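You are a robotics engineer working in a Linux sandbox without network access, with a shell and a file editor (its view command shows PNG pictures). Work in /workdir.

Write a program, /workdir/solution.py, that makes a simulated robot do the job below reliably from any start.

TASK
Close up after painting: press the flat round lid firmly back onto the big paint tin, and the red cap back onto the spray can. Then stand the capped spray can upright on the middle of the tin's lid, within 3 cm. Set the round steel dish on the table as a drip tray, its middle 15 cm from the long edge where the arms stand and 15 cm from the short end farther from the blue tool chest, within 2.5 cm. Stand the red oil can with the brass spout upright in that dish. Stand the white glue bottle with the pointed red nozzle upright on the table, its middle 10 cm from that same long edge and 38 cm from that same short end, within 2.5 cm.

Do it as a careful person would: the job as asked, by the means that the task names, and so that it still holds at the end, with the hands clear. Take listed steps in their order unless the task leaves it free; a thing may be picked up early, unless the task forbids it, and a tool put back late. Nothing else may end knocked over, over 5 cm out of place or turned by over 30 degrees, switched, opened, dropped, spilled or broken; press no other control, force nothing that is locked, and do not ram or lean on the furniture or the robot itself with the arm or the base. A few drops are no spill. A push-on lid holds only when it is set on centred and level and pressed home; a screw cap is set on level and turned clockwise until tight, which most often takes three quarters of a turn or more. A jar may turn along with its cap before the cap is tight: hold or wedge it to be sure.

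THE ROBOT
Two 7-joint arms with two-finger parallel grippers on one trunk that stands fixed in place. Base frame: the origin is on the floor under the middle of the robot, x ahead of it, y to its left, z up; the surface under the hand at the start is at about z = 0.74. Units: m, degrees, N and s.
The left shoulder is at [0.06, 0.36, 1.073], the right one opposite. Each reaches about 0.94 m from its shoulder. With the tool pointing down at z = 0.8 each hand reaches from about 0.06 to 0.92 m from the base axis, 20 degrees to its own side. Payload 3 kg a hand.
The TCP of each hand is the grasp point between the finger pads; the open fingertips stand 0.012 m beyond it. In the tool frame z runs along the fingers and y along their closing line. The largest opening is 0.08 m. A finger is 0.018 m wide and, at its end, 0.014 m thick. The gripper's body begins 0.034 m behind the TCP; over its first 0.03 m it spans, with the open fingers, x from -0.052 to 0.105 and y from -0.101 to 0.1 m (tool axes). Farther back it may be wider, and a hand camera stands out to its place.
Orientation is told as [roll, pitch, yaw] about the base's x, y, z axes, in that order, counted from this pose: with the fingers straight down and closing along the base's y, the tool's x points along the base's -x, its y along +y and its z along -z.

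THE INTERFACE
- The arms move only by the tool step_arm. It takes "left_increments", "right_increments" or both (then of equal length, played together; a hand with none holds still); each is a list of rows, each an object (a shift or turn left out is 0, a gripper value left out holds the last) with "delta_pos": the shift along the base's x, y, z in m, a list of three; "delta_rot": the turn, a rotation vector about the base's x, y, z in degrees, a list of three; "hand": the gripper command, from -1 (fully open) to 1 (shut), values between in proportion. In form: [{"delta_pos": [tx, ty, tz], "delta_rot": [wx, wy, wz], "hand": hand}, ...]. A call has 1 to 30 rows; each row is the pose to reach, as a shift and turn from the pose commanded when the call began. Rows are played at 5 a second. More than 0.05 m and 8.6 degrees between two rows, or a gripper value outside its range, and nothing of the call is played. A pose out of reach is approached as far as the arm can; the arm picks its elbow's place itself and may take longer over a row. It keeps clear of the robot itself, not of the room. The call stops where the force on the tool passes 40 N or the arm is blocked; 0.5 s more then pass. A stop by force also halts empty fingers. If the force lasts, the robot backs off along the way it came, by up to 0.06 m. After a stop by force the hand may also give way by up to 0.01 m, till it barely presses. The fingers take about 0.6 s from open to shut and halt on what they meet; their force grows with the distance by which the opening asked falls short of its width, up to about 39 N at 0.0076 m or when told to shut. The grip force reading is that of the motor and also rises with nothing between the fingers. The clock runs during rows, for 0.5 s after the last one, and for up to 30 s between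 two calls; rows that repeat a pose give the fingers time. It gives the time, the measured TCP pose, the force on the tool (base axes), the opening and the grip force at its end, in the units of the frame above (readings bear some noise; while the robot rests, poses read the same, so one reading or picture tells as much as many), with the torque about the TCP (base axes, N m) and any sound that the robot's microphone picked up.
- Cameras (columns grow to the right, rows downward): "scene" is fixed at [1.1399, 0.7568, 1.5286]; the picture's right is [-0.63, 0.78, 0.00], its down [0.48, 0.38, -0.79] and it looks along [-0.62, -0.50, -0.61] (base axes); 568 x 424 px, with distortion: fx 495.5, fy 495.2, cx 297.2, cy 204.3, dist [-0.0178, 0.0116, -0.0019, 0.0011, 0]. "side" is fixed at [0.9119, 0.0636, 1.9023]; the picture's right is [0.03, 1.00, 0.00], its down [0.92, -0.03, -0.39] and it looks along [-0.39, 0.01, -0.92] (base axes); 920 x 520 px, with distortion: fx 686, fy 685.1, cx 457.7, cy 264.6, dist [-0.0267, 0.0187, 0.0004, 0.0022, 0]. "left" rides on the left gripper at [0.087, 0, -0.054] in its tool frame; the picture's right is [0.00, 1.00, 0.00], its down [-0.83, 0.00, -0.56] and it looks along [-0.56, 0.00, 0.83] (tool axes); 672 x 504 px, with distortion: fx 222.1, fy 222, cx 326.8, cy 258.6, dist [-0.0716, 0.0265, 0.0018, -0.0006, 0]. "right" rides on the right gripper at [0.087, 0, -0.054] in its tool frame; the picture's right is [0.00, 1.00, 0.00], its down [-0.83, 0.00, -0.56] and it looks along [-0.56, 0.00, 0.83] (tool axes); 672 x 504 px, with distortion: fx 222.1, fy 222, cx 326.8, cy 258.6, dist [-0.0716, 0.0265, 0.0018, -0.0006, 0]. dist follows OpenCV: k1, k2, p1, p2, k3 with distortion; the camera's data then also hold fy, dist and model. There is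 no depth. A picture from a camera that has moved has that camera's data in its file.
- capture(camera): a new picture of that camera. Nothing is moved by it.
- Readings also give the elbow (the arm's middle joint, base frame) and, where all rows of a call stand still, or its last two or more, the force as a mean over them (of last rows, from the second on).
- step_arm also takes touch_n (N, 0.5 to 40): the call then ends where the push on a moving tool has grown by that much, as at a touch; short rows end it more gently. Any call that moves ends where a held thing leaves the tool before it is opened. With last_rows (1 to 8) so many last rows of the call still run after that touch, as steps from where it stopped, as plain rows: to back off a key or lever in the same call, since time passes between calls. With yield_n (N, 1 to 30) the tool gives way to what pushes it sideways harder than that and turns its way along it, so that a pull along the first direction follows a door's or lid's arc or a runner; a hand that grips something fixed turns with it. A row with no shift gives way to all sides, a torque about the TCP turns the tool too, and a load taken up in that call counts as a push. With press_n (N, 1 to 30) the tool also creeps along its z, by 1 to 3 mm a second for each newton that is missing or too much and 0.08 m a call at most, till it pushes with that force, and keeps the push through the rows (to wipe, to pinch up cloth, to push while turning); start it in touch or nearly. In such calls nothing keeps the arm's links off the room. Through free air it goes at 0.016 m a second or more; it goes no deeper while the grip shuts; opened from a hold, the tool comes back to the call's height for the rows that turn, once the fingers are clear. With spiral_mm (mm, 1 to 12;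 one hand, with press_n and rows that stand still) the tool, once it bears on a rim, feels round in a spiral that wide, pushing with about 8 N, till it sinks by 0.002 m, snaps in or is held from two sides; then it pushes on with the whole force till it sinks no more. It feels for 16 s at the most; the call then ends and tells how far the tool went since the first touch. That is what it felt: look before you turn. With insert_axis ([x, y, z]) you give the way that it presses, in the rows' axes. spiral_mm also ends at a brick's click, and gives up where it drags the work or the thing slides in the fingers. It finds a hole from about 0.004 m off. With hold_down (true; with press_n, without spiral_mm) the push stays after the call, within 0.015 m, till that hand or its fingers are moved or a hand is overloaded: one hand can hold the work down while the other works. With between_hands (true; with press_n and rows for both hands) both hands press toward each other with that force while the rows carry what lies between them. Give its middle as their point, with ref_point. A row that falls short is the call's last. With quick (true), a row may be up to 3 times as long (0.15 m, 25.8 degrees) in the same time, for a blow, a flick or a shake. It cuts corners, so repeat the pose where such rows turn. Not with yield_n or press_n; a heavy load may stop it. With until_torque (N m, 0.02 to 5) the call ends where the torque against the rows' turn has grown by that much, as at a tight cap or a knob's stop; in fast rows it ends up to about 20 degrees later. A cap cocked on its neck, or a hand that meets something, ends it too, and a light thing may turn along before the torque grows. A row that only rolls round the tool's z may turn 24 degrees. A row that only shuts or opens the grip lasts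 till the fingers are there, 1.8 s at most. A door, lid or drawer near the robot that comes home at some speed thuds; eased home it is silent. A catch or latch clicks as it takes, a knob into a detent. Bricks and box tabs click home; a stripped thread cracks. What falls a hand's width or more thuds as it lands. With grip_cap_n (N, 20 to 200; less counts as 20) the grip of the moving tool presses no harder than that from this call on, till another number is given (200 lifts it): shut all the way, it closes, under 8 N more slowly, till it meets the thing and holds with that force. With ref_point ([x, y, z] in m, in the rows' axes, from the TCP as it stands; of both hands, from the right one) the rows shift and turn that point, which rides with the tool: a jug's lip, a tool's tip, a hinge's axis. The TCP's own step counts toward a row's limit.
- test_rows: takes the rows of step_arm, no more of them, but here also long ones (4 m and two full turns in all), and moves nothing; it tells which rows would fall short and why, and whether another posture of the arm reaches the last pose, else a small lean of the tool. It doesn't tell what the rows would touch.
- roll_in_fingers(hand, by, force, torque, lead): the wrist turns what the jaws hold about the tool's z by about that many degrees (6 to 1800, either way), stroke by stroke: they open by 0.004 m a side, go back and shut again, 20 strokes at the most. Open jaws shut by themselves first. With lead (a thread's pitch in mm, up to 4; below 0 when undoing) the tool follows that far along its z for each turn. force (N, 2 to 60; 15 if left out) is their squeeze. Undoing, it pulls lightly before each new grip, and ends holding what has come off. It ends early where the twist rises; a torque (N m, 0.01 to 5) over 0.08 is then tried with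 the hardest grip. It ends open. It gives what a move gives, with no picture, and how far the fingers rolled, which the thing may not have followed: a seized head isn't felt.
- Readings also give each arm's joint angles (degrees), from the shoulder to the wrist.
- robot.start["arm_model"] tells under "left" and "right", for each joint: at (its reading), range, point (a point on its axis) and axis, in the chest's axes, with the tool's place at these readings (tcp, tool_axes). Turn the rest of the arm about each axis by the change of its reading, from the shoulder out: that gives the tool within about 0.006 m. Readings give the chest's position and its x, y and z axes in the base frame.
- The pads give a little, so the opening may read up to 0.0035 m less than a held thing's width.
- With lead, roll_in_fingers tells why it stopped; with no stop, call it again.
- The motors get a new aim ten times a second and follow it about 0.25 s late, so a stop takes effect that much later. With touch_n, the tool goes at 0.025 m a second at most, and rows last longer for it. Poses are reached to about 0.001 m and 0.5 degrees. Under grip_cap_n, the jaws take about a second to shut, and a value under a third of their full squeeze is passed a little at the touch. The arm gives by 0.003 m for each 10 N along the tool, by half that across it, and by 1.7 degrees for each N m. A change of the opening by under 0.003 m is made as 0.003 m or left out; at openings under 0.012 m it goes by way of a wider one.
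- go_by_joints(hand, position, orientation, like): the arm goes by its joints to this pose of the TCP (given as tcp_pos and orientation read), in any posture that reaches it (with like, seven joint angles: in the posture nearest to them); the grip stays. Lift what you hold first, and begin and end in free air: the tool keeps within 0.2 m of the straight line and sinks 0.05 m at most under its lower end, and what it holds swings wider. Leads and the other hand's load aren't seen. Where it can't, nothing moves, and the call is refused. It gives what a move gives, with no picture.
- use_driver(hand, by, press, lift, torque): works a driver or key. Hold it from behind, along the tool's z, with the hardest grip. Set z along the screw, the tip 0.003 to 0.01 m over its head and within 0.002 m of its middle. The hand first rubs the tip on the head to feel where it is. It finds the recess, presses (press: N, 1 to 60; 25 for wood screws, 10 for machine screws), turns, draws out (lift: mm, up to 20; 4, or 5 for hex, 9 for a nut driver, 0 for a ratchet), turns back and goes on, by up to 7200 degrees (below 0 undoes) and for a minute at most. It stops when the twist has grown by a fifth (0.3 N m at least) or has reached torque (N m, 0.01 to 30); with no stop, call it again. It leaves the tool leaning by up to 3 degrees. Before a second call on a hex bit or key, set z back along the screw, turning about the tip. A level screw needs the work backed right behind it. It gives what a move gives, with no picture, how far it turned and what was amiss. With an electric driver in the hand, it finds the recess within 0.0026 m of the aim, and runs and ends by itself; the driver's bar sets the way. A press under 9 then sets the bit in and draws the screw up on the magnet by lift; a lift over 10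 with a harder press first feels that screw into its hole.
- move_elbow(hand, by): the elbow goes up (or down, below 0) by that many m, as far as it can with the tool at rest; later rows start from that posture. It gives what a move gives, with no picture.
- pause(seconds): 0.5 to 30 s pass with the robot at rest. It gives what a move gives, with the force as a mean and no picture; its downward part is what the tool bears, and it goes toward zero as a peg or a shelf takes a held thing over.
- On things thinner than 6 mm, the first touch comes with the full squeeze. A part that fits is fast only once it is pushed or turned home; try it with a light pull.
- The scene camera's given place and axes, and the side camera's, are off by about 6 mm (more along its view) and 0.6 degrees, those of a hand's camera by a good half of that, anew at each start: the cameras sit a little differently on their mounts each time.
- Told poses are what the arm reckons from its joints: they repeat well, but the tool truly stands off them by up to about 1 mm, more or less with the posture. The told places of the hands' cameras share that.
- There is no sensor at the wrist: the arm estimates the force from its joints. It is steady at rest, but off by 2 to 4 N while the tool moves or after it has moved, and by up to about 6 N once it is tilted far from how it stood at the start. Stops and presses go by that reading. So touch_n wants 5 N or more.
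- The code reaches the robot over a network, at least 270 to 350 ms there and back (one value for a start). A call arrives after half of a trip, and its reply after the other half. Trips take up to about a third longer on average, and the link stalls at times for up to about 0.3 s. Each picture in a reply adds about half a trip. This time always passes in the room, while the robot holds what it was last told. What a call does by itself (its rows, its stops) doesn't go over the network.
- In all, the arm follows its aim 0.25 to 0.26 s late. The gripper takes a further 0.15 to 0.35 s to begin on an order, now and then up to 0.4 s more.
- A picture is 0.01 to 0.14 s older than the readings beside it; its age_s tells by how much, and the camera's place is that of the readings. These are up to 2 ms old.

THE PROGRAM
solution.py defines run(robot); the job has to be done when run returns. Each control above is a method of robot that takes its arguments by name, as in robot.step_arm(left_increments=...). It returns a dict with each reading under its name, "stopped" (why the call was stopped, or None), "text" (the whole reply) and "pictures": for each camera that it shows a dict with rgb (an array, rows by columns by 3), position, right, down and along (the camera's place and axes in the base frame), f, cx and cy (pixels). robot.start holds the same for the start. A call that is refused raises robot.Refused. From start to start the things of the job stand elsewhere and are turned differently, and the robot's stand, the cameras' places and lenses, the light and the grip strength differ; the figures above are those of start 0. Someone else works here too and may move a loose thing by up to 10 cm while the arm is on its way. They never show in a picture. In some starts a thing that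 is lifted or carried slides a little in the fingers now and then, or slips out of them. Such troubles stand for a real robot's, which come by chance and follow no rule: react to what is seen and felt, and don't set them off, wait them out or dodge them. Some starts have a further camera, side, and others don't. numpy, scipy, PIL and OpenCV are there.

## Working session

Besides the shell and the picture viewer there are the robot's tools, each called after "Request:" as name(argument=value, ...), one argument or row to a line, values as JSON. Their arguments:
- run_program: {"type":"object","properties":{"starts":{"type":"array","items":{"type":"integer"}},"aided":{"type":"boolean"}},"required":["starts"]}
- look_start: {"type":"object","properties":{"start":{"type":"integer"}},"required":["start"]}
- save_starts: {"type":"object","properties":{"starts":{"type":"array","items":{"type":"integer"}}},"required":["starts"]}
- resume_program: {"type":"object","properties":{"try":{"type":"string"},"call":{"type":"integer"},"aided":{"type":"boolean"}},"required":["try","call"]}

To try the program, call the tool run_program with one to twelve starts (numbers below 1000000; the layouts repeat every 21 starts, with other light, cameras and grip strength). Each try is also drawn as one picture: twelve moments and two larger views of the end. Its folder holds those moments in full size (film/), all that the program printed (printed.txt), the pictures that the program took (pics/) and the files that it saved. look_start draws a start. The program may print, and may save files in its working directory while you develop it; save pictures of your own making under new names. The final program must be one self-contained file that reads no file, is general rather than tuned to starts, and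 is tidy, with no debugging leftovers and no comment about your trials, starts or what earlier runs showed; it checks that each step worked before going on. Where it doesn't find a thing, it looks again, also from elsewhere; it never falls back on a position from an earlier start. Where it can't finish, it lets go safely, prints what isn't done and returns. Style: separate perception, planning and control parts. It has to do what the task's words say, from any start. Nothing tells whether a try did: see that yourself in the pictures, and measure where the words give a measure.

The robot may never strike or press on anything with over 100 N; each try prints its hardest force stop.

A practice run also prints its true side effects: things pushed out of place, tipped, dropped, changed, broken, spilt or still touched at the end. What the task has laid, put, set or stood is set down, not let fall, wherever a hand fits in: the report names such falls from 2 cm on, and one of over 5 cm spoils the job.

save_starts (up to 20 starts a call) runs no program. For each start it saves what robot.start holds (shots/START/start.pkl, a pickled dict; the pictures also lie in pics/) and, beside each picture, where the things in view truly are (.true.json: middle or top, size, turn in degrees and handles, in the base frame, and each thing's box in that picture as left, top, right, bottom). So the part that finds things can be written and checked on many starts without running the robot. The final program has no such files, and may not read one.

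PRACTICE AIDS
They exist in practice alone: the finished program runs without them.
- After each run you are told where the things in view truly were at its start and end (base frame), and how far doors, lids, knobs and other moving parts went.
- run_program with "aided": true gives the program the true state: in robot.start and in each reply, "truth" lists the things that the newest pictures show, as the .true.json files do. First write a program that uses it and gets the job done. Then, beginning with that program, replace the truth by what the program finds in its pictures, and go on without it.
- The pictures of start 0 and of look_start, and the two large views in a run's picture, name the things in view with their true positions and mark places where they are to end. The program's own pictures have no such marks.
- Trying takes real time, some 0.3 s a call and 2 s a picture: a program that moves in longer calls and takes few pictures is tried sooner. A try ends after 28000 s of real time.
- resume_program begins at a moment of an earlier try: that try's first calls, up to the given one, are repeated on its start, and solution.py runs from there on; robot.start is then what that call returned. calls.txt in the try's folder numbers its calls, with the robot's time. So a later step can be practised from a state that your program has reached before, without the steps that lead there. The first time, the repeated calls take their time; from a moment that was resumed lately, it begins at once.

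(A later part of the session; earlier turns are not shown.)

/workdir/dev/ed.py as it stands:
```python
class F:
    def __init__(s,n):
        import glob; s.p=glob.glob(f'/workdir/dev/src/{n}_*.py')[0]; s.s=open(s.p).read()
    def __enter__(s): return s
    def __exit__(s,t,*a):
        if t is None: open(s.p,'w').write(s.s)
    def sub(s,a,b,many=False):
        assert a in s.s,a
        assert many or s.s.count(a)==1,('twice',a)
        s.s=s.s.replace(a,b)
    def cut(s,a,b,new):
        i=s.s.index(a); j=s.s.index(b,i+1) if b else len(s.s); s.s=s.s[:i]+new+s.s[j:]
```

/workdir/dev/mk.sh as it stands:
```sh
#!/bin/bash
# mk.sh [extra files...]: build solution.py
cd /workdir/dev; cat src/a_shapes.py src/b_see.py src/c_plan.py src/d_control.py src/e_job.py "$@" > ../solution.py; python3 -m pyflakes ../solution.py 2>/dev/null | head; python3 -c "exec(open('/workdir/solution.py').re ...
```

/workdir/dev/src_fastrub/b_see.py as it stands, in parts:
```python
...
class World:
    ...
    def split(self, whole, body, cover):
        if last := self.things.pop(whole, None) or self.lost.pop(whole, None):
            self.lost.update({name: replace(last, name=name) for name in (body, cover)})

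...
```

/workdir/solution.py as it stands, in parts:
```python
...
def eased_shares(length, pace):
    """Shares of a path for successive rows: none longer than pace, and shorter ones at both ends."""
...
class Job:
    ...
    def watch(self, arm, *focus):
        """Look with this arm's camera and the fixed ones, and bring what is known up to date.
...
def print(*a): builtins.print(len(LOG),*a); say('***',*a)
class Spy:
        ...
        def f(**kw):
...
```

```bash
cd /workdir/dev; python3 - <<'E'
from ed import F
with F('e') as f:
    f.sub("LID_STROKE = 0.18","LID_STROKE = 0.11")
    f.sub('"""The fingertips creep ahead over the lid, so each stroke is short and begins behind its middle."""','"""The fingertips may creep ahead over the lid, so each stroke is short, slow and begins behind its middle."""')
    f.sub('''        for _ in range(10):
            self.watch(arm, "lid")''','''        for _ in range(12):
            self.watch(arm, "lid")''')
    f.sub("lid.foot - 0.13 * slide","lid.foot - 0.1 * slide")
    f.sub("lid.foot + 0.9 * slide","lid.foot + slide")
E
./mk.sh; awk 'length>120' ../solution.py; python3 -m pyflakes ../solution.py 2>&1 | head; grep -n -i "truth\|open(\|pickle\|start [0-9]\|trial" ../solution.py; python3 -c "
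import sys; sys.path.insert(0,'/workdir'); import solution as s; print(len(s.eased_shares(0.11+0.007,0.004)))"; cp ../solution.py solution_049.py; head -30 ../solution.py
```

```text
1983 ../solution.py
python3.13: No module named pyflakes
30
"""Close up after painting.

The file has five parts: the shapes of the things, perception, planning, control, and the job
that ties them together. Lengths are in metres and angles in degrees, in the robot's base frame.

A tool pose is six numbers: x, y, z, a lean (rotation vector about x and y) away from pointing
straight down, and a yaw that follows the lean. A thing that is carried with a constant lean
therefore stays upright.
"""
import contextlib
import functools
import itertools
from dataclasses import dataclass, field, replace

import cv2
import numpy as np
from scipy import ndimage
from scipy.optimize import least_squares
from scipy.spatial.transform import Rotation

# ======================================================================================
# Shapes
# ======================================================================================

TABLE_Z = 0.74
UP = np.array([0.0, 0.0, 1.0])
TOOL_DOWN = np.diag([-1.0, 1.0, -1.0])
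HANDS = ("left", "right")
FINGERTIP = 0.012
FULL_GAP = 0.08
```

Request:
run_program(
  starts=[118,119,120,121,122,123,124,125,126,127,128,129],
)

```text
start 118: the program ran to its end; ended at 440 s after 207 calls; force stops 0; side effects: none; picture: runs/049_start118/film.png
truly, at the start (base frame, m): paint tin middle [0.699, 0.396, 0.818], turned -96.0 degrees; spray can middle [0.596, 0.14, 0.829], turned 63.0 degrees; lid middle [0.49, 0.34, 0.742], turned -90.0 degrees; steel parts dish middle [0.612, -0.306, 0.761], turned 5.0 degrees; table front strip top [0.51, 0.17, 0.74], turned -90.0 degrees; oil can middle [0.468, -0.047, 0.833], turned 39.0 degrees; parts dish top [0.612, -0.306, 0.754], turned 5.0 degrees; glue bottle middle [0.8, 0.226, 0.827], turned -66.0 degrees; red test probe middle [0.741, -0.138, 0.773], turned 155.0 degrees; lid middle [0.5, 0.18, 0.766], turned -90.0 degrees; wall switch toggle middle [0.723, -0.114, 0.756], turned to -26.0 degrees (shut -26.0, open 26.0); wall switch middle [0.737, -0.121, 0.756], turned -98.0 degrees; red test lead middle [0.77, -0.137, 0.765]; black test lead middle [0.764, -0.133, 0.747]; red lead plug middle [0.756, -0.172, 0.744], turned 146.0 degrees; spare lead with a bare end middle [0.806, -0.119, 0.767]
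truly, at the end (base frame, m): paint tin middle [0.699, 0.396, 0.818], turned -96.0 degrees; spray can middle [0.7, 0.396, 0.99], turned 77.0 degrees; lid middle [0.699, 0.396, 0.899], turned -117.0 degrees; steel parts dish middle [0.534, -0.256, 0.761], turned 1.0 degrees; table front strip top [0.51, 0.17, 0.74], turned -90.0 degrees; oil can middle [0.508, -0.268, 0.847], turned 25.0 degrees; parts dish top [0.534, -0.256, 0.754], turned 1.0 degrees; glue bottle middle [0.484, -0.023, 0.827], turned 174.0 degrees
truly, parts that move: wall switch toggle turns from -26 (shut) to 26 (open) degrees: -26 at the start, -26 to -26 on the way, -26 at the end; multimeter dial turns from -60 (shut) to 60 (open) degrees: -60 at the start, -60 to -60 on the way, -60 at the end; chrome tape hook slides from 0 (shut) to 950 (open) mm: -0 at the start, -0 to -0 on the way, -0 at the end

start 119: the program ran to its end; ended at 437 s after 207 calls; force stops 0; side effects: none; picture: runs/049_start119/film.png
truly, at the start (base frame, m): paint tin middle [0.682, 0.358, 0.818], turned 13.0 degrees; spray can middle [0.433, 0.017, 0.829], turned -162.0 degrees; lid middle [0.49, 0.34, 0.742], turned -90.0 degrees; steel parts dish middle [0.575, -0.313, 0.761], turned 90.0 degrees; table front strip top [0.51, 0.17, 0.74], turned -90.0 degrees; oil can middle [0.562, -0.008, 0.833], turned 96.0 degrees; parts dish top [0.575, -0.313, 0.754], turned 90.0 degrees; glue bottle middle [0.718, 0.03, 0.827], turned 59.0 degrees; lid middle [0.5, 0.18, 0.766], turned -90.0 degrees; red test probe middle [0.741, -0.138, 0.773], turned 155.0 degrees; red test lead middle [0.77, -0.137, 0.765]; wall switch middle [0.737, -0.121, 0.756], turned -98.0 degrees; spare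 lead with a bare end middle [0.806, -0.119, 0.767]; black test lead middle [0.764, -0.133, 0.747]; red lead plug middle [0.756, -0.172, 0.744], turned 146.0 degrees; black lead plug middle [0.82, -0.111, 0.744], turned 80.0 degrees
truly, at the end (base frame, m): paint tin middle [0.682, 0.358, 0.818], turned 13.0 degrees; spray can middle [0.684, 0.358, 0.99], turned -146.0 degrees; lid middle [0.682, 0.358, 0.899], turned -117.0 degrees; steel parts dish middle [0.531, -0.255, 0.761], turned 91.0 degrees; table front strip top [0.51, 0.17, 0.74], turned -90.0 degrees; oil can middle [0.534, -0.285, 0.847], turned 96.0 degrees; parts dish top [0.531, -0.255, 0.754], turned 91.0 degrees; glue bottle middle [0.481, -0.025, 0.827], turned 89.0 degrees
truly, parts that move: multimeter dial turns from -60 (shut) to 60 (open) degrees: -60 at the start, -60 to -60 on the way, -60 at the end; chrome tape hook slides from 0 (shut) to 950 (open) mm: -0 at the start, -0 to -0 on the way, -0 at the end; wall switch toggle turns from -26 (shut) to 26 (open) degrees: -26 at the start, -26 to -26 on the way, -26 at the end

start 120: the program ran to its end; ended at 510 s after 236 calls; force stops 0; side effects: none; picture: runs/049_start120/film.png
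truly, at the start (base frame, m): paint tin middle [0.721, 0.314, 0.818], turned -20.0 degrees; spray can middle [0.368, -0.151, 0.829], turned -84.0 degrees; lid middle [0.39, 0.29, 0.742], turned -90.0 degrees; steel parts dish middle [0.527, -0.392, 0.761], turned -176.0 degrees; table front strip top [0.41, 0.12, 0.74], turned -90.0 degrees; oil can middle [0.498, -0.086, 0.833], turned 74.0 degrees; parts dish top [0.527, -0.392, 0.754], turned -176.0 degrees; glue bottle middle [0.619, 0.138, 0.827], turned 115.0 degrees; red test probe middle [0.641, -0.188, 0.773], turned 155.0 degrees; wall switch toggle middle [0.623, -0.164, 0.756], turned to -26.0 degrees (shut -26.0, open 26.0); wall switch middle [0.637, -0.171, 0.756], turned -98.0 degrees; red test lead middle [0.67, -0.187, 0.765]; red lead plug middle [0.656, -0.222, 0.744], turned 146.0 degrees; black test lead middle [0.664, -0.183, 0.747]; spare lead with a bare end middle [0.706, -0.169, 0.767]; 3 mm hex key middle [0.717, 0.041, 0.757], turned -74.0 degrees
truly, at the end (base frame, m): paint tin middle [0.721, 0.314, 0.818], turned -20.0 degrees; spray can middle [0.721, 0.314, 0.99], turned -69.0 degrees; lid middle [0.721, 0.314, 0.899], turned -127.0 degrees; steel parts dish middle [0.433, -0.304, 0.761], turned -176.0 degrees; table front strip top [0.41, 0.12, 0.74], turned -90.0 degrees; oil can middle [0.426, -0.334, 0.847], turned 73.0 degrees; parts dish top [0.433, -0.304, 0.754], turned -176.0 degrees; glue bottle middle [0.384, -0.075, 0.827], turned -170.0 degrees
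truly, parts that move: wall switch toggle turns from -26 (shut) to 26 (open) degrees: -26 at the start, -26 to -26 on the way, -26 at the end; multimeter dial turns from -60 (shut) to 60 (open) degrees: -60 at the start, -60 to -60 on the way, -60 at the end; chrome tape hook slides from 0 (shut) to 950 (open) mm: -0 at the start, -0 to -0 on the way, -0 at the end; large diagonal pliers handle turns from 0 (shut) to 32 (open) degrees: 0 at the start, 0 to 0 on the way, 0 at the end; chrome tape lock slides from 0 (shut) to 5 (open) mm: 0 at the start, 0 to 0 on the way, 0 at the end

start 121: the program ran to its end; ended at 517 s after 234 calls; force stops 0; side effects: none; picture: runs/049_start121/film.png
truly, at the start (base frame, m): paint tin middle [0.6, 0.291, 0.818], turned 119.0 degrees; spray can middle [0.36, -0.028, 0.829], turned -118.0 degrees; lid middle [0.39, 0.29, 0.742], turned -90.0 degrees; steel parts dish middle [0.55, -0.36, 0.761], turned -90.0 degrees; table front strip top [0.41, 0.12, 0.74], turned -90.0 degrees; oil can middle [0.389, -0.161, 0.833], turned 173.0 degrees; parts dish top [0.55, -0.36, 0.754], turned -90.0 degrees; glue bottle middle [0.749, 0.189, 0.827], turned -106.0 degrees; red test probe middle [0.641, -0.188, 0.773], turned 155.0 degrees; red test lead middle [0.67, -0.187, 0.765]; spare lead with a bare end middle [0.706, -0.169, 0.767]; wall switch middle [0.637, -0.171, 0.756], turned -98.0 degrees; wall switch toggle middle [0.623, -0.164, 0.756], turned to -26.0 degrees (shut -26.0, open 26.0); red lead plug middle [0.656, -0.222, 0.744], turned 146.0 degrees; black test lead middle [0.664, -0.183, 0.747]; spare lead plug middle [0.756, -0.213, 0.748], turned 59.0 degrees
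truly, at the end (base frame, m): paint tin middle [0.6, 0.291, 0.818], turned 119.0 degrees; spray can middle [0.6, 0.291, 0.99], turned -88.0 degrees; lid middle [0.6, 0.291, 0.899], turned -125.0 degrees; steel parts dish middle [0.433, -0.306, 0.761], turned -93.0 degrees; table front strip top [0.41, 0.12, 0.74], turned -90.0 degrees; oil can middle [0.462, -0.31, 0.847], turned 173.0 degrees; parts dish top [0.433, -0.306, 0.754], turned -93.0 degrees; glue bottle middle [0.385, -0.074, 0.827], turned -61.0 degrees
truly, parts that move: wall switch toggle turns from -26 (shut) to 26 (open) degrees: -26 at the start, -26 to -26 on the way, -26 at the end; multimeter dial turns from -60 (shut) to 60 (open) degrees: -60 at the start, -60 to -60 on the way, -60 at the end; chrome tape hook slides from 0 (shut) to 950 (open) mm: -0 at the start, -0 to -0 on the way, -0 at the end; large diagonal pliers handle turns from 0 (shut) to 32 (open) degrees: 0 at the start, 0 to 0 on the way, 0 at the end; chrome tape lock slides from 0 (shut) to 5 (open) mm: 0 at the start, 0 to 0 on the way, 0 at the end; socket case lid turns from 0 (shut) to 165 (open) degrees: -0 at the start, -0 to -0 on the way, -0 at the end

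start 122: the program ran to its end; ended at 453 s after 220 calls; force stops 0; side effects: none; picture: runs/049_start122/film.png
truly, at the start (base frame, m): paint tin middle [0.876, 0.362, 0.818], turned -99.0 degrees; spray can middle [0.697, 0.149, 0.829], turned 128.0 degrees; lid middle [0.59, 0.34, 0.742], turned -90.0 degrees; steel parts dish middle [0.569, -0.297, 0.761], turned -161.0 degrees; table front strip top [0.61, 0.17, 0.74], turned -90.0 degrees; oil can middle [0.676, -0.041, 0.833], turned -12.0 degrees; parts dish top [0.569, -0.297, 0.754], turned -161.0 degrees; glue bottle middle [0.814, 0.116, 0.827], turned 81.0 degrees
truly, at the end (base frame, m): paint tin middle [0.876, 0.362, 0.818], turned -99.0 degrees; spray can middle [0.878, 0.361, 0.99], turned 128.0 degrees; lid middle [0.876, 0.362, 0.899], turned -117.0 degrees; steel parts dish middle [0.631, -0.257, 0.761], turned -165.0 degrees; table front strip top [0.61, 0.17, 0.74], turned -90.0 degrees; oil can middle [0.602, -0.26, 0.847], turned 3.0 degrees; parts dish top [0.631, -0.257, 0.754], turned -165.0 degrees; glue bottle middle [0.582, -0.027, 0.827], turned 81.0 degrees
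truly, parts that move: wall switch toggle turns from -26 (shut) to 26 (open) degrees: -26 at the start, -26 to -26 on the way, -26 at the end; multimeter dial turns from -60 (shut) to 60 (open) degrees: -60 at the start, -60 to -60 on the way, -60 at the end; chrome tape hook slides from 0 (shut) to 950 (open) mm: -0 at the start, -0 to -0 on the way, -0 at the end

start 123: the program ran to its end; ended at 441 s after 214 calls; force stops 0; side effects: none; picture: runs/049_start123/film.png
truly, at the start (base frame, m): paint tin middle [0.829, 0.269, 0.818], turned -164.0 degrees; spray can middle [0.446, 0.008, 0.829], turned 48.0 degrees; lid middle [0.49, 0.29, 0.742], turned -90.0 degrees; steel parts dish middle [0.57, -0.198, 0.761], turned -161.0 degrees; table front strip top [0.51, 0.12, 0.74], turned -90.0 degrees; oil can middle [0.629, 0.018, 0.833], turned -98.0 degrees; parts dish top [0.57, -0.198, 0.754], turned -161.0 degrees; glue bottle middle [0.693, 0.201, 0.827], turned -103.0 degrees; lid middle [0.5, 0.13, 0.766], turned -90.0 degrees; red test probe middle [0.741, -0.188, 0.773], turned 155.0 degrees; wall switch middle [0.737, -0.171, 0.756], turned -98.0 degrees; red test lead middle [0.77, -0.187, 0.765]; black test lead middle [0.764, -0.183, 0.747]; red lead plug middle [0.756, -0.222, 0.744], turned 146.0 degrees; spare lead with a bare end middle [0.806, -0.169, 0.767]
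truly, at the end (base frame, m): paint tin middle [0.829, 0.269, 0.818], turned -164.0 degrees; spray can middle [0.831, 0.268, 0.99], turned 48.0 degrees; lid middle [0.829, 0.269, 0.899], turned -127.0 degrees; steel parts dish middle [0.531, -0.307, 0.761], turned -155.0 degrees; table front strip top [0.51, 0.12, 0.74], turned -90.0 degrees; oil can middle [0.557, -0.296, 0.847], turned -158.0 degrees; parts dish top [0.531, -0.307, 0.754], turned -155.0 degrees; glue bottle middle [0.48, -0.076, 0.827], turned -103.0 degrees
truly, parts that move: multimeter dial turns from -60 (shut) to 60 (open) degrees: -60 at the start, -60 to -60 on the way, -60 at the end; wall switch toggle turns from -26 (shut) to 26 (open) degrees: -26 at the start, -26 to -26 on the way, -26 at the end; chrome tape hook slides from 0 (shut) to 950 (open) mm: -0 at the start, -0 to -0 on the way, -0 at the end

start 124: the program ran to its end; ended at 497 s after 229 calls; force stops 0; side effects: none; picture: runs/049_start124/film.png
truly, at the start (base frame, m): paint tin middle [0.897, 0.345, 0.818], turned 30.0 degrees; spray can middle [0.555, -0.077, 0.829], turned -58.0 degrees; lid middle [0.59, 0.34, 0.742], turned -90.0 degrees; steel parts dish middle [0.623, -0.331, 0.761], turned 1.0 degrees; table front strip top [0.61, 0.17, 0.74], turned -90.0 degrees; oil can middle [0.717, 0.005, 0.833], turned 99.0 degrees; parts dish top [0.623, -0.331, 0.754], turned 1.0 degrees; glue bottle middle [0.826, 0.145, 0.827], turned -81.0 degrees; lid middle [0.6, 0.18, 0.766], turned -90.0 degrees; red test probe middle [0.841, -0.138, 0.773], turned 155.0 degrees; wall switch middle [0.837, -0.121, 0.756], turned -98.0 degrees; red test lead middle [0.87, -0.137,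 0.765]; red lead plug middle [0.856, -0.172, 0.744], turned 146.0 degrees; black test lead middle [0.864, -0.133, 0.747]; spare lead with a bare end middle [0.906, -0.119, 0.767]
truly, at the end (base frame, m): paint tin middle [0.897, 0.345, 0.818], turned 30.0 degrees; spray can middle [0.897, 0.345, 0.99], turned -60.0 degrees; lid middle [0.897, 0.345, 0.899], turned -117.0 degrees; steel parts dish middle [0.632, -0.255, 0.761], turned 0.0 degrees; table front strip top [0.61, 0.17, 0.74], turned -90.0 degrees; oil can middle [0.603, -0.26, 0.847], turned 10.0 degrees; glue bottle middle [0.581, -0.026, 0.827], turned -81.0 degrees
truly, parts that move: wall switch toggle turns from -26 (shut) to 26 (open) degrees: -26 at the start, -26 to -26 on the way, -26 at the end; multimeter dial turns from -60 (shut) to 60 (open) degrees: -60 at the start, -60 to -60 on the way, -60 at the end; chrome tape hook slides from 0 (shut) to 950 (open) mm: -0 at the start, -0 to -0 on the way, -0 at the end
Trouble: the oil left the right hand

start 125: the program ran to its end; ended at 425 s after 210 calls; force stops 0; side effects: none; picture: runs/049_start125/film.png
truly, at the start (base frame, m): paint tin middle [0.728, 0.386, 0.818], turned -13.0 degrees; spray can middle [0.653, 0.181, 0.829], turned 18.0 degrees; lid middle [0.54, 0.34, 0.742], turned -90.0 degrees; steel parts dish middle [0.552, -0.326, 0.761], turned -131.0 degrees; table front strip top [0.56, 0.17, 0.74], turned -90.0 degrees; oil can middle [0.62, -0.036, 0.833], turned 167.0 degrees; parts dish top [0.552, -0.326, 0.754], turned -131.0 degrees; glue bottle middle [0.894, 0.266, 0.827], turned -141.0 degrees; lid middle [0.55, 0.18, 0.766], turned -90.0 degrees; red test probe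 middle [0.791, -0.138, 0.773], turned 155.0 degrees; wall switch middle [0.787, -0.121, 0.756], turned -98.0 degrees; red test lead middle [0.82, -0.137, 0.765]; spare lead with a bare end middle [0.856, -0.119, 0.767]; black test lead middle [0.814, -0.133, 0.747]; red lead plug middle [0.806, -0.172, 0.744], turned 146.0 degrees
truly, at the end (base frame, m): paint tin middle [0.728, 0.386, 0.818], turned -13.0 degrees; spray can middle [0.729, 0.385, 0.99], turned 17.0 degrees; lid middle [0.728, 0.386, 0.899], turned -116.0 degrees; steel parts dish middle [0.583, -0.256, 0.761], turned -129.0 degrees; table front strip top [0.56, 0.17, 0.74], turned -90.0 degrees; oil can middle [0.611, -0.263, 0.847], turned 167.0 degrees; parts dish top [0.583, -0.256, 0.754], turned -129.0 degrees; glue bottle middle [0.535, -0.026, 0.827], turned -171.0 degrees
truly, parts that move: wall switch toggle turns from -26 (shut) to 26 (open) degrees: -26 at the start, -26 to -26 on the way, -26 at the end; multimeter dial turns from -60 (shut) to 60 (open) degrees: -60 at the start, -60 to -60 on the way, -60 at the end; chrome tape hook slides from 0 (shut) to 950 (open) mm: -0 at the start, -0 to -0 on the way, -0 at the end

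start 126: the program ran to its end; ended at 747 s after 332 calls; force stops 1, the hardest at 46 N; side effects: none; picture: runs/049_start126/film.png
truly, at the start (base frame, m): paint tin middle [0.678, 0.395, 0.818], turned -28.0 degrees; spray can middle [0.437, -0.067, 0.829], turned 138.0 degrees; lid middle [0.49, 0.34, 0.742], turned -90.0 degrees; steel parts dish middle [0.587, -0.3, 0.761], turned -78.0 degrees; table front strip top [0.51, 0.17, 0.74], turned -90.0 degrees; oil can middle [0.584, -0.021, 0.833], turned -123.0 degrees; parts dish top [0.587, -0.3, 0.754], turned -78.0 degrees; glue bottle middle [0.699, 0.244, 0.827], turned -103.0 degrees; lid middle [0.5, 0.18, 0.766], turned -90.0 degrees; red test probe middle [0.741, -0.138, 0.773], turned 155.0 degrees; wall switch toggle middle [0.723, -0.114, 0.756], turned to -26.0 degrees (shut -26.0, open 26.0); wall switch middle [0.737, -0.121, 0.756], turned -98.0 degrees; red test lead middle [0.77, -0.137, 0.765]; black test lead middle [0.764, -0.133, 0.747]; red lead plug middle [0.756, -0.172, 0.744], turned 146.0 degrees
truly, at the end (base frame, m): paint tin middle [0.678, 0.395, 0.818], turned -28.0 degrees; spray can middle [0.657, 0.053, 0.829], turned 153.0 degrees; lid middle [0.678, 0.395, 0.899], turned -117.0 degrees; steel parts dish middle [0.533, -0.257, 0.761], turned -77.0 degrees; table front strip top [0.51, 0.17, 0.74], turned -90.0 degrees; oil can middle [0.557, -0.246, 0.847], turned -155.0 degrees; parts dish top [0.533, -0.257, 0.754], turned -77.0 degrees; glue bottle middle [0.483, -0.028, 0.827], turned -121.0 degrees
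truly, parts that move: wall switch toggle turns from -26 (shut) to 26 (open) degrees: -26 at the start, -26 to -26 on the way, -26 at the end; multimeter dial turns from -60 (shut) to 60 (open) degrees: -60 at the start, -60 to -60 on the way, -60 at the end; chrome tape hook slides from 0 (shut) to 950 (open) mm: -0 at the start, -0 to -0 on the way, -0 at the end
Trouble: the cap left the right hand
Trouble: the cap left the right hand
Trouble: the cap did not come to rest at the height of its place
Trouble: the cap did not come to rest at the height of its place
Trouble: the cap did not come to rest at the height of its place
Trouble: the cap did not come to rest at the height of its place
Trouble: the cap did not come to rest at the height of its place
Trouble: the cap did not come to rest at the height of its place
Trouble: stopped in row 19 (left hand): the force on the tool passed its limit at 46 N (the readings are from after the stop); the commanded pose is now the measured one
Trouble: no hand has room to move the glue
Trouble: the glue left the right hand
Trouble: not seen where expected: the cap
The cap is nowhere to be seen.
Not done: press the cap onto the spray can.
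Not done: stand the capped spray can on the tin's lid.

start 127: the program ran to its end; ended at 428 s after 195 calls; force stops 0; side effects: spray paint/cap on the floor; picture: runs/049_start127/film.png
truly, at the start (base frame, m): paint tin middle [0.861, 0.369, 0.818], turned 2.0 degrees; spray can middle [0.489, 0.023, 0.829], turned 27.0 degrees; lid middle [0.54, 0.34, 0.742], turned -90.0 degrees; steel parts dish middle [0.641, -0.198, 0.761], turned 89.0 degrees; table front strip top [0.56, 0.17, 0.74], turned -90.0 degrees; oil can middle [0.713, 0.039, 0.833], turned 164.0 degrees; parts dish top [0.641, -0.198, 0.754], turned 89.0 degrees; glue bottle middle [0.853, 0.179, 0.827], turned -119.0 degrees; red test probe middle [0.791, -0.137, 0.773], turned 155.0 degrees; wall switch middle [0.787, -0.121, 0.756], turned -98.0 degrees; red test lead middle [0.82, -0.136, 0.765]; spare lead with a bare end middle [0.856, -0.119, 0.767]; black test lead middle [0.814, -0.133, 0.747]; red lead plug middle [0.806, -0.172, 0.744], turned 146.0 degrees; lid middle [0.55, 0.18, 0.766], turned -90.0 degrees; black lead plug middle [0.87, -0.111, 0.744], turned 80.0 degrees
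truly, at the end (base frame, m): paint tin middle [0.861, 0.369, 0.818], turned 1.0 degrees; spray can middle [0.489, 0.023, 0.829], turned 27.0 degrees; lid middle [0.86, 0.371, 0.897], turned -116.0 degrees; steel parts dish middle [0.584, -0.256, 0.761], turned 89.0 degrees; table front strip top [0.56, 0.17, 0.74], turned -90.0 degrees; oil can middle [0.61, -0.264, 0.847], turned 164.0 degrees; parts dish top [0.584, -0.256, 0.754], turned 89.0 degrees; glue bottle middle [0.536, -0.027, 0.827], turned 76.0 degrees
truly, parts that move: wall switch toggle turns from -26 (shut) to 26 (open) degrees: -26 at the start, -26 to -26 on the way, -26 at the end; multimeter dial turns from -60 (shut) to 60 (open) degrees: -60 at the start, -60 to -60 on the way, -60 at the end
Trouble: the cap left the left hand
The cap is nowhere to be seen.
Trouble: there is no cap in sight
Not done: press the cap onto the spray can.
Not done: stand the capped spray can on the tin's lid.

start 128: the program ran to its end; ended at 419 s after 206 calls; force stops 0; side effects: none; picture: runs/049_start128/film.png
truly, at the start (base frame, m): paint tin middle [0.775, 0.408, 0.818], turned 99.0 degrees; spray can middle [0.591, 0.098, 0.829], turned -162.0 degrees; lid middle [0.54, 0.39, 0.742], turned -90.0 degrees; steel parts dish middle [0.61, -0.262, 0.761], turned 86.0 degrees; oil can middle [0.513, -0.005, 0.833], turned -176.0 degrees; parts dish top [0.61, -0.262, 0.754], turned 86.0 degrees; glue bottle middle [0.788, 0.267, 0.827], turned 94.0 degrees; red test probe middle [0.791, -0.088, 0.773], turned 155.0 degrees; lid middle [0.55, 0.23, 0.766], turned -90.0 degrees; red test lead middle [0.82, -0.087, 0.765]; wall switch middle [0.787, -0.071, 0.756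], turned -98.0 degrees; red lead plug middle [0.806, -0.122, 0.744], turned 146.0 degrees; black test lead middle [0.814, -0.083, 0.747]; spare lead with a bare end middle [0.856, -0.069, 0.767]
truly, at the end (base frame, m): paint tin middle [0.775, 0.408, 0.818], turned 99.0 degrees; spray can middle [0.776, 0.407, 0.99], turned -162.0 degrees; lid middle [0.775, 0.408, 0.899], turned -117.0 degrees; steel parts dish middle [0.582, -0.206, 0.761], turned 84.0 degrees; table front strip top [0.56, 0.22, 0.74], turned -90.0 degrees; oil can middle [0.61, -0.204, 0.847], turned -177.0 degrees; glue bottle middle [0.533, 0.025, 0.827], turned -41.0 degrees
truly, parts that move: wall switch toggle turns from -26 (shut) to 26 (open) degrees: -26 at the start, -26 to -26 on the way, -26 at the end; multimeter dial turns from -60 (shut) to 60 (open) degrees: -60 at the start, -60 to -60 on the way, -60 at the end; chrome tape hook slides from 0 (shut) to 950 (open) mm: -0 at the start, -0 to -0 on the way, -0 at the end

start 129: the program ran to its end; ended at 459 s after 224 calls; force stops 0; side effects: none; picture: runs/049_start129/film.png
truly, at the start (base frame, m): paint tin middle [0.755, 0.416, 0.818], turned -157.0 degrees; spray can middle [0.597, -0.052, 0.829], turned 42.0 degrees; lid middle [0.54, 0.39, 0.742], turned -90.0 degrees; steel parts dish middle [0.635, -0.275, 0.761], turned -165.0 degrees; table front strip top [0.56, 0.22, 0.74], turned -90.0 degrees; oil can middle [0.66, 0.07, 0.833], turned 0.0 degrees; parts dish top [0.635, -0.275, 0.754], turned -165.0 degrees; glue bottle middle [0.758, 0.193, 0.827], turned -35.0 degrees; red test probe middle [0.791, -0.087, 0.773], turned 155.0 degrees; wall switch middle [0.787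, -0.071, 0.756], turned -98.0 degrees; red test lead middle [0.82, -0.086, 0.765]; red lead plug middle [0.806, -0.122, 0.744], turned 146.0 degrees; black test lead middle [0.814, -0.083, 0.747]; spare lead with a bare end middle [0.856, -0.069, 0.767]; black lead plug middle [0.87, -0.061, 0.744], turned 80.0 degrees; black test probe middle [0.896, -0.052, 0.747], turned 71.0 degrees
truly, at the end (base frame, m): paint tin middle [0.755, 0.416, 0.818], turned -157.0 degrees; spray can middle [0.756, 0.416, 0.99], turned 45.0 degrees; lid middle [0.755, 0.416, 0.899], turned -116.0 degrees; steel parts dish middle [0.584, -0.207, 0.761], turned -165.0 degrees; table front strip top [0.56, 0.22, 0.74], turned -90.0 degrees; oil can middle [0.555, -0.214, 0.847], turned 15.0 degrees; glue bottle middle [0.537, 0.023, 0.827], turned -64.0 degrees
truly, parts that move: wall switch toggle turns from -26 (shut) to 26 (open) degrees: -26 at the start, -26 to -26 on the way, -26 at the end; multimeter dial turns from -60 (shut) to 60 (open) degrees: -60 at the start, -60 to -60 on the way, -60 at the end
Trouble: the capped can left the left hand
```

```bash
cd /workdir/dev; cat slipstat.py; python3 slipstat.py 2>&1 | cut -c1-190 | tail -50; grep -n "left the\|held thing\|thud" ../runs/049_start126/calls.txt ../runs/049_start127/calls.txt | cut -c1-220; ls ../runs/049_start126/pics/*.png | wc -l; sed -n 100,104p ../runs/049_start126/calls.txt | cut -c1-200
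```

```text
import sys,glob,pickle,numpy as np
from scipy.spatial.transform import Rotation
for d in sorted(sum((glob.glob(f'/workdir/runs/{r}') for r in sys.argv[1:]),[])):
    try: P=pickle.load(open(d+'/log.pkl','rb'))
    except Exception: continue
    L=P['log'] if isinstance(P,dict) else P
    for i,e in enumerate(L):
        if 'held thing left' in (e['rep'].get('stopped') or '') and e.get('load'):
            h=next(iter(e['load'])); n,foot,axes=e['load'][h]; r=e['rep']
            R=Rotation.from_euler('xyz',r[h+'_orientation'],degrees=True).as_matrix()@np.diag([-1,1,-1]); f=np.array(r[h+'_tcp_pos'])+R@foot
            aft=None
            for k in range(i+4,min(len(L),i+40)):
                if n in L[k].get('belief',{}): aft=L[k]['belief'][n]; break
            print(d.split('/')[-1],e['n'],n,'height %.3f'%(f[2]-0.74),*(['tilt %.0f'%np.degrees(np.arccos(np.clip(aft[1][2,2],-1,1))),'off %.3f'%np.linalg.norm((aft[0]-f)[:2])] if aft else []))
159
100 220.7 s pause
101 221.0 s capture
102 221.5 s capture
103 222.0 s capture
104 230.7 s step_arm
```

View /workdir/runs/049_start126/film.png

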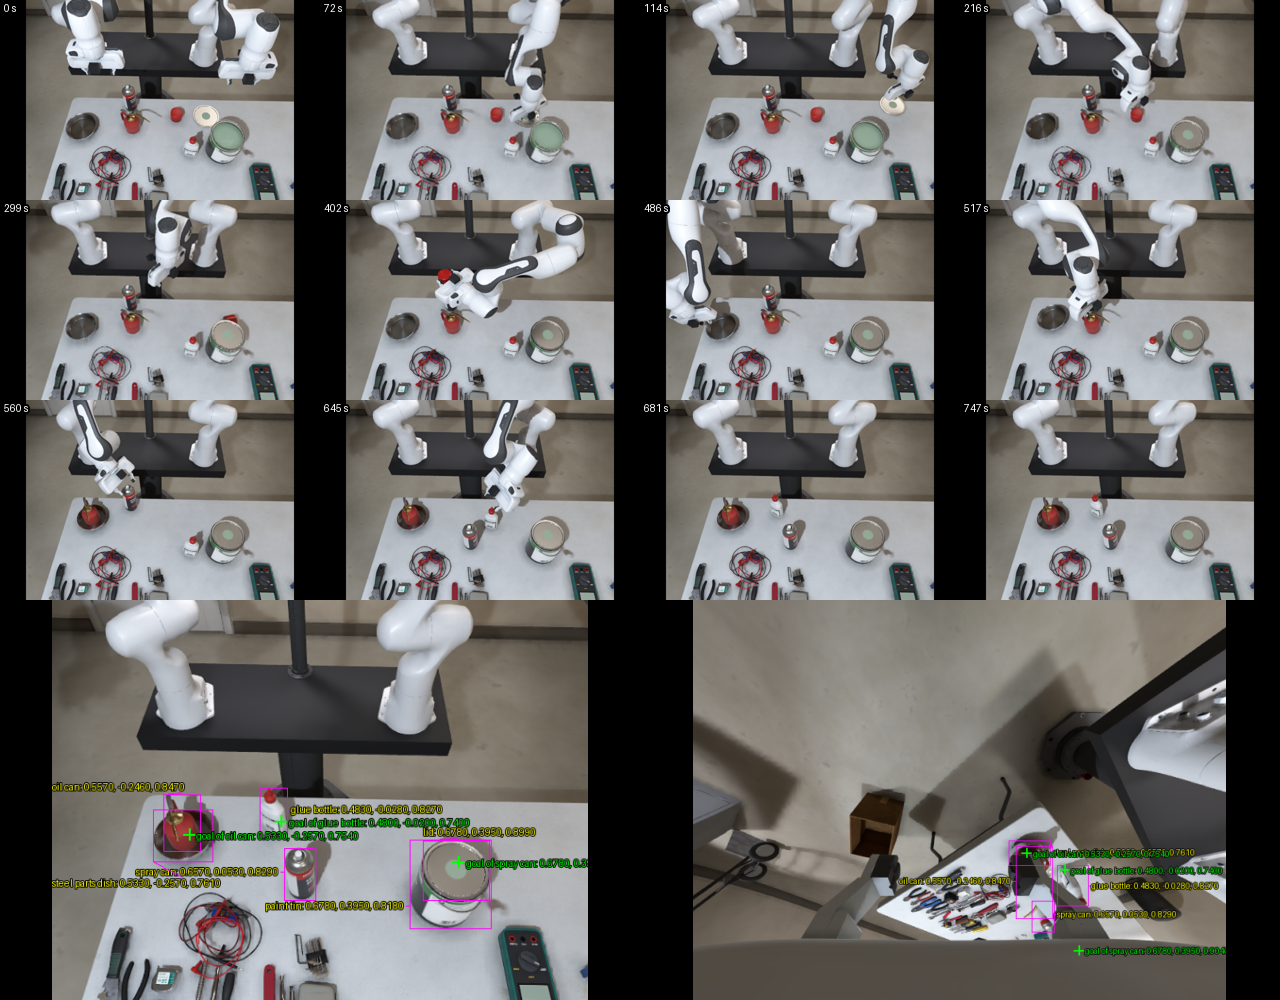

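```bash
cd /workdir/dev; python3 slipstat.py '0[1-4]*' 2>&1 | sort -k3,3 -s | awk '{$2="";print}' | tr '\n' ';' | cut -c1-3500; echo; ls ../runs/049_start126/pics/*.png | xargs -n1 basename | sed 's/.png//' | awk -F_ '$1>92 && $1<215 && ($2=="left"||$2=="right")' | tr '\n' ' '; grep -n "def grips_on" -A62 src/c_plan.py
```

```text
023_start0  can height 0.041 tilt 0 off 0.068;016_start40  cap height 0.086 tilt 0 off 0.000;016_start46  cap height 0.089 tilt 0 off 0.001;025_start19  cap height 0.091 tilt 0 off 0.001;027_start53  cap height 0.089 tilt 0 off 0.003;030_start55  cap height 0.113 tilt 0 off 0.041;031_start7  cap height 0.089 tilt 0 off 0.010;031_start7  cap height 0.076 tilt 0 off 0.049;031_start78  cap height 0.061 tilt 0 off 0.005;031_start9  cap height 0.240 tilt 0 off 0.008;037_start103  cap height 0.176 tilt 0 off 0.002;047_start1005  cap height 0.138;047_start1083  cap height 0.152 tilt 0 off 0.004;016_start42  capped can height 0.125 tilt 0 off 0.011;016_start50  capped can height 0.127 tilt 0 off 0.009;024_start1  capped can height 0.175 tilt 0 off 0.025;024_start8  capped can height 0.105 tilt 0 off 0.003;030_start81  capped can height 0.111 tilt 0 off 0.004;031_start10  capped can height 0.132 tilt 90 off 0.020;036_start94  capped can height 0.109;036_start99  capped can height 0.088 tilt 0 off 0.007;037_start99  capped can height 0.124 tilt 0 off 0.008;012_start19  dish height 0.029 tilt 0 off 0.035;026_start38  dish height 0.000 tilt 0 off 0.001;012_start19  glue height 0.040 tilt 0 off 0.072;016_start42  glue height 0.040 tilt 0 off 0.071;023_start0  glue height 0.036 tilt 89 off 0.008;023_start3  glue height 0.041 tilt 0 off 0.033;027_start55  glue height 0.040 tilt 0 off 0.042;027_start57  glue height 0.040 tilt 0 off 0.036;027_start57  glue height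 0.040 tilt 0 off 0.050;030_start57  glue height 0.030 tilt 0 off 0.012;030_start78  glue height 0.030 tilt 90 off 0.053;030_start80  glue height 0.030 tilt 0 off 0.040;030_start80  glue height 0.029 tilt 0 off 0.075;031_start9  glue height 0.049 tilt 91 off 0.101;031_start9  glue height 0.160 tilt 91 off 0.037;036_start101  glue height 0.029 tilt 0 off 0.039;039_start106  glue height 0.040 tilt 0 off 0.005;041_start112  glue height 0.030 tilt 0 off 0.021;047_start1040  glue height 0.030 tilt 90 off 0.020;012_start19  oil height 0.080 tilt 0 off 0.028;016_start50  oil height 0.080 tilt 0 off 0.028;027_start55  oil height 0.080 tilt 90 off 0.095;032_start12  oil height 0.030 tilt 0 off 0.021;036_start101  oil height 0.030 tilt 0 off 0.021;039_start114  oil height 0.029 tilt 0 off 0.022;047_start1011  oil height 0.030 tilt 0 off 0.018;047_start1088  oil height 0.030 tilt 0 off 0.018;

104_right 108_right 118_right 122_right 126_right 136_right 144_left 149_left 154_left 162_left 166_left 176_left 183_left 190_left 197_left 204_left 211_left 207:def grips_on(thing):
208-    """The ways to hold a thing: the dish by its wall, the oil can by its spout, the rest across the axis."""
209-    if thing.name != "oil":
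210-        return wall_grips(thing) if thing.name == "dish" else axis_grips(thing)
211-    grips = spout_grips(thing)
212-    balls, poses = gripper_balls(grips[0].opening), np.array([grip.pose for grip in grips])
213-    points = poses[:, None, :3] + balls[:, :3] @ tool_axes(poses).transpose(0, 2, 1)
214-    way_down = points + np.multiply.outer(np.arange(0, 0.06, 0.008), UP)[:, None, None]
215-    clearances = np.min([rod_distance(way_down, *rod) - balls[:, 3] for rod in thing.rods()], axis=(0, 1, 3))
216-    return list(itertools.compress(grips, clearances > 0.002))
217-
218-
219-def placing(pose, load, foot):
220-    """The pose, turned as little as may be from this one, in which the load stands upright at foot."""
221-    pose = swung(pose, pose[:3], load.carried_to(pose).righting)
222-    return shifted(pose, foot - load.carried_to(pose).foot)
223-
224-
225-class Planner:
226-    """Chooses hands, grips and routes that the arms can reach and that keep clear of everything."""
227-
228-    def __init__(self, start, world):
229-        self.arms = {hand: Kinematics(start, hand) for hand in HANDS}
230-        self.world = world
231-        self.failed_grips = []
232-
233-    def clearances(self, points, radii, ignore):
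234-        """For rows of balls: the least clearance of each row to each obstacle."""
235-        distances = [np.min([rod_distance(points, *rod) for rod in thing.rods()], axis=0)
236-                     for name, thing in self.world.obstacles.items() if name not in ignore]
237-        distances.append(outside_distance(*np.moveaxis(np.maximum(STAND_LOW - points, points - STAND_HIGH), -1, 0)))
238-        height = points[..., 2] - TABLE_Z
239-        if self.world.table is not None and "table" not in ignore:
240-            from_edge, from_end = self.world.table.measure(points)
241-            distances.append(outside_distance(-from_edge, -from_end, height))
242-        if "clutter" not in ignore:
243-            distances.append(outside_distance(self.world.clutter_distance(points), height - CLUTTER_HEIGHT))
244-        return np.stack([(distance - radii).min(1) for distance in distances], axis=1)
245-
246-    def hand_clearances(self, poses, gap, load, ignore):
247-        balls = np.vstack([gripper_balls(gap), load_balls(load)])
248-        points = poses[:, None, :3] + balls[:, :3] @ tool_axes(poses).transpose(0, 2, 1)
249-        return self.clearances(points, balls[:, 3], (*ignore, load and load.name))
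250-
251-    def survey(self, hand, poses, gap, load=None, ignore=()):
252-        """For each pose: the joints' room, and the clearance to each obstacle (rows by obstacles)."""
253-        joints, room = self.arms[hand].solve(poses)
254-        forearm = self.clearances(*self.arms[hand].forearm_balls(joints), (*ignore, load and load.name))
255-        return room, np.minimum(forearm, self.hand_clearances(poses, gap, load, ignore))
256-
257-    def strain(self, hand, poses, gap, load=None, ignore=(), rises=(0.0, 0.04, 0.09)):
258-        """A cost for coming down to each pose from above; infinite where that can't be done."""
259-        cost = np.zeros(len(poses))
260-        for rise in rises:
261-            live = np.isfinite(cost)
262-            if not live.any():
263-                break
264-            room, clearance = self.survey(hand, shifted(poses[live], rise * UP), gap, load, ignore)
265-            clearance = clearance.min(1)
266-            here = 3 * np.maximum(0, 1 - room / 25) ** 2 + 6 * np.maximum(0, 1 - clearance / 0.04) ** 2
267-            cost[live] = np.where((room > 0) & (clearance > 0.003), np.maximum(cost[live], here), np.inf)
268-        return cost
269-
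```

```bash
cd /workdir/dev; cat > t1.py <<'E'
import cv2,numpy as np
N='108_right 118_right 122_right 126_right 136_right 144_left 149_left 154_left 162_left 166_left 176_left 211_left'.split()
ims=[cv2.putText(cv2.resize(cv2.imread(f'../runs/049_start126/pics/{n}.png'),(400,300)),n,(4,16),0,0.6,(0,255,255)) for n in N]
cv2.imwrite('v/a.png',np.vstack([np.hstack(ims[i:i+4]) for i in range(0,len(ims),4)]))
E
python3 t1.py
```

```text
(no output)
```

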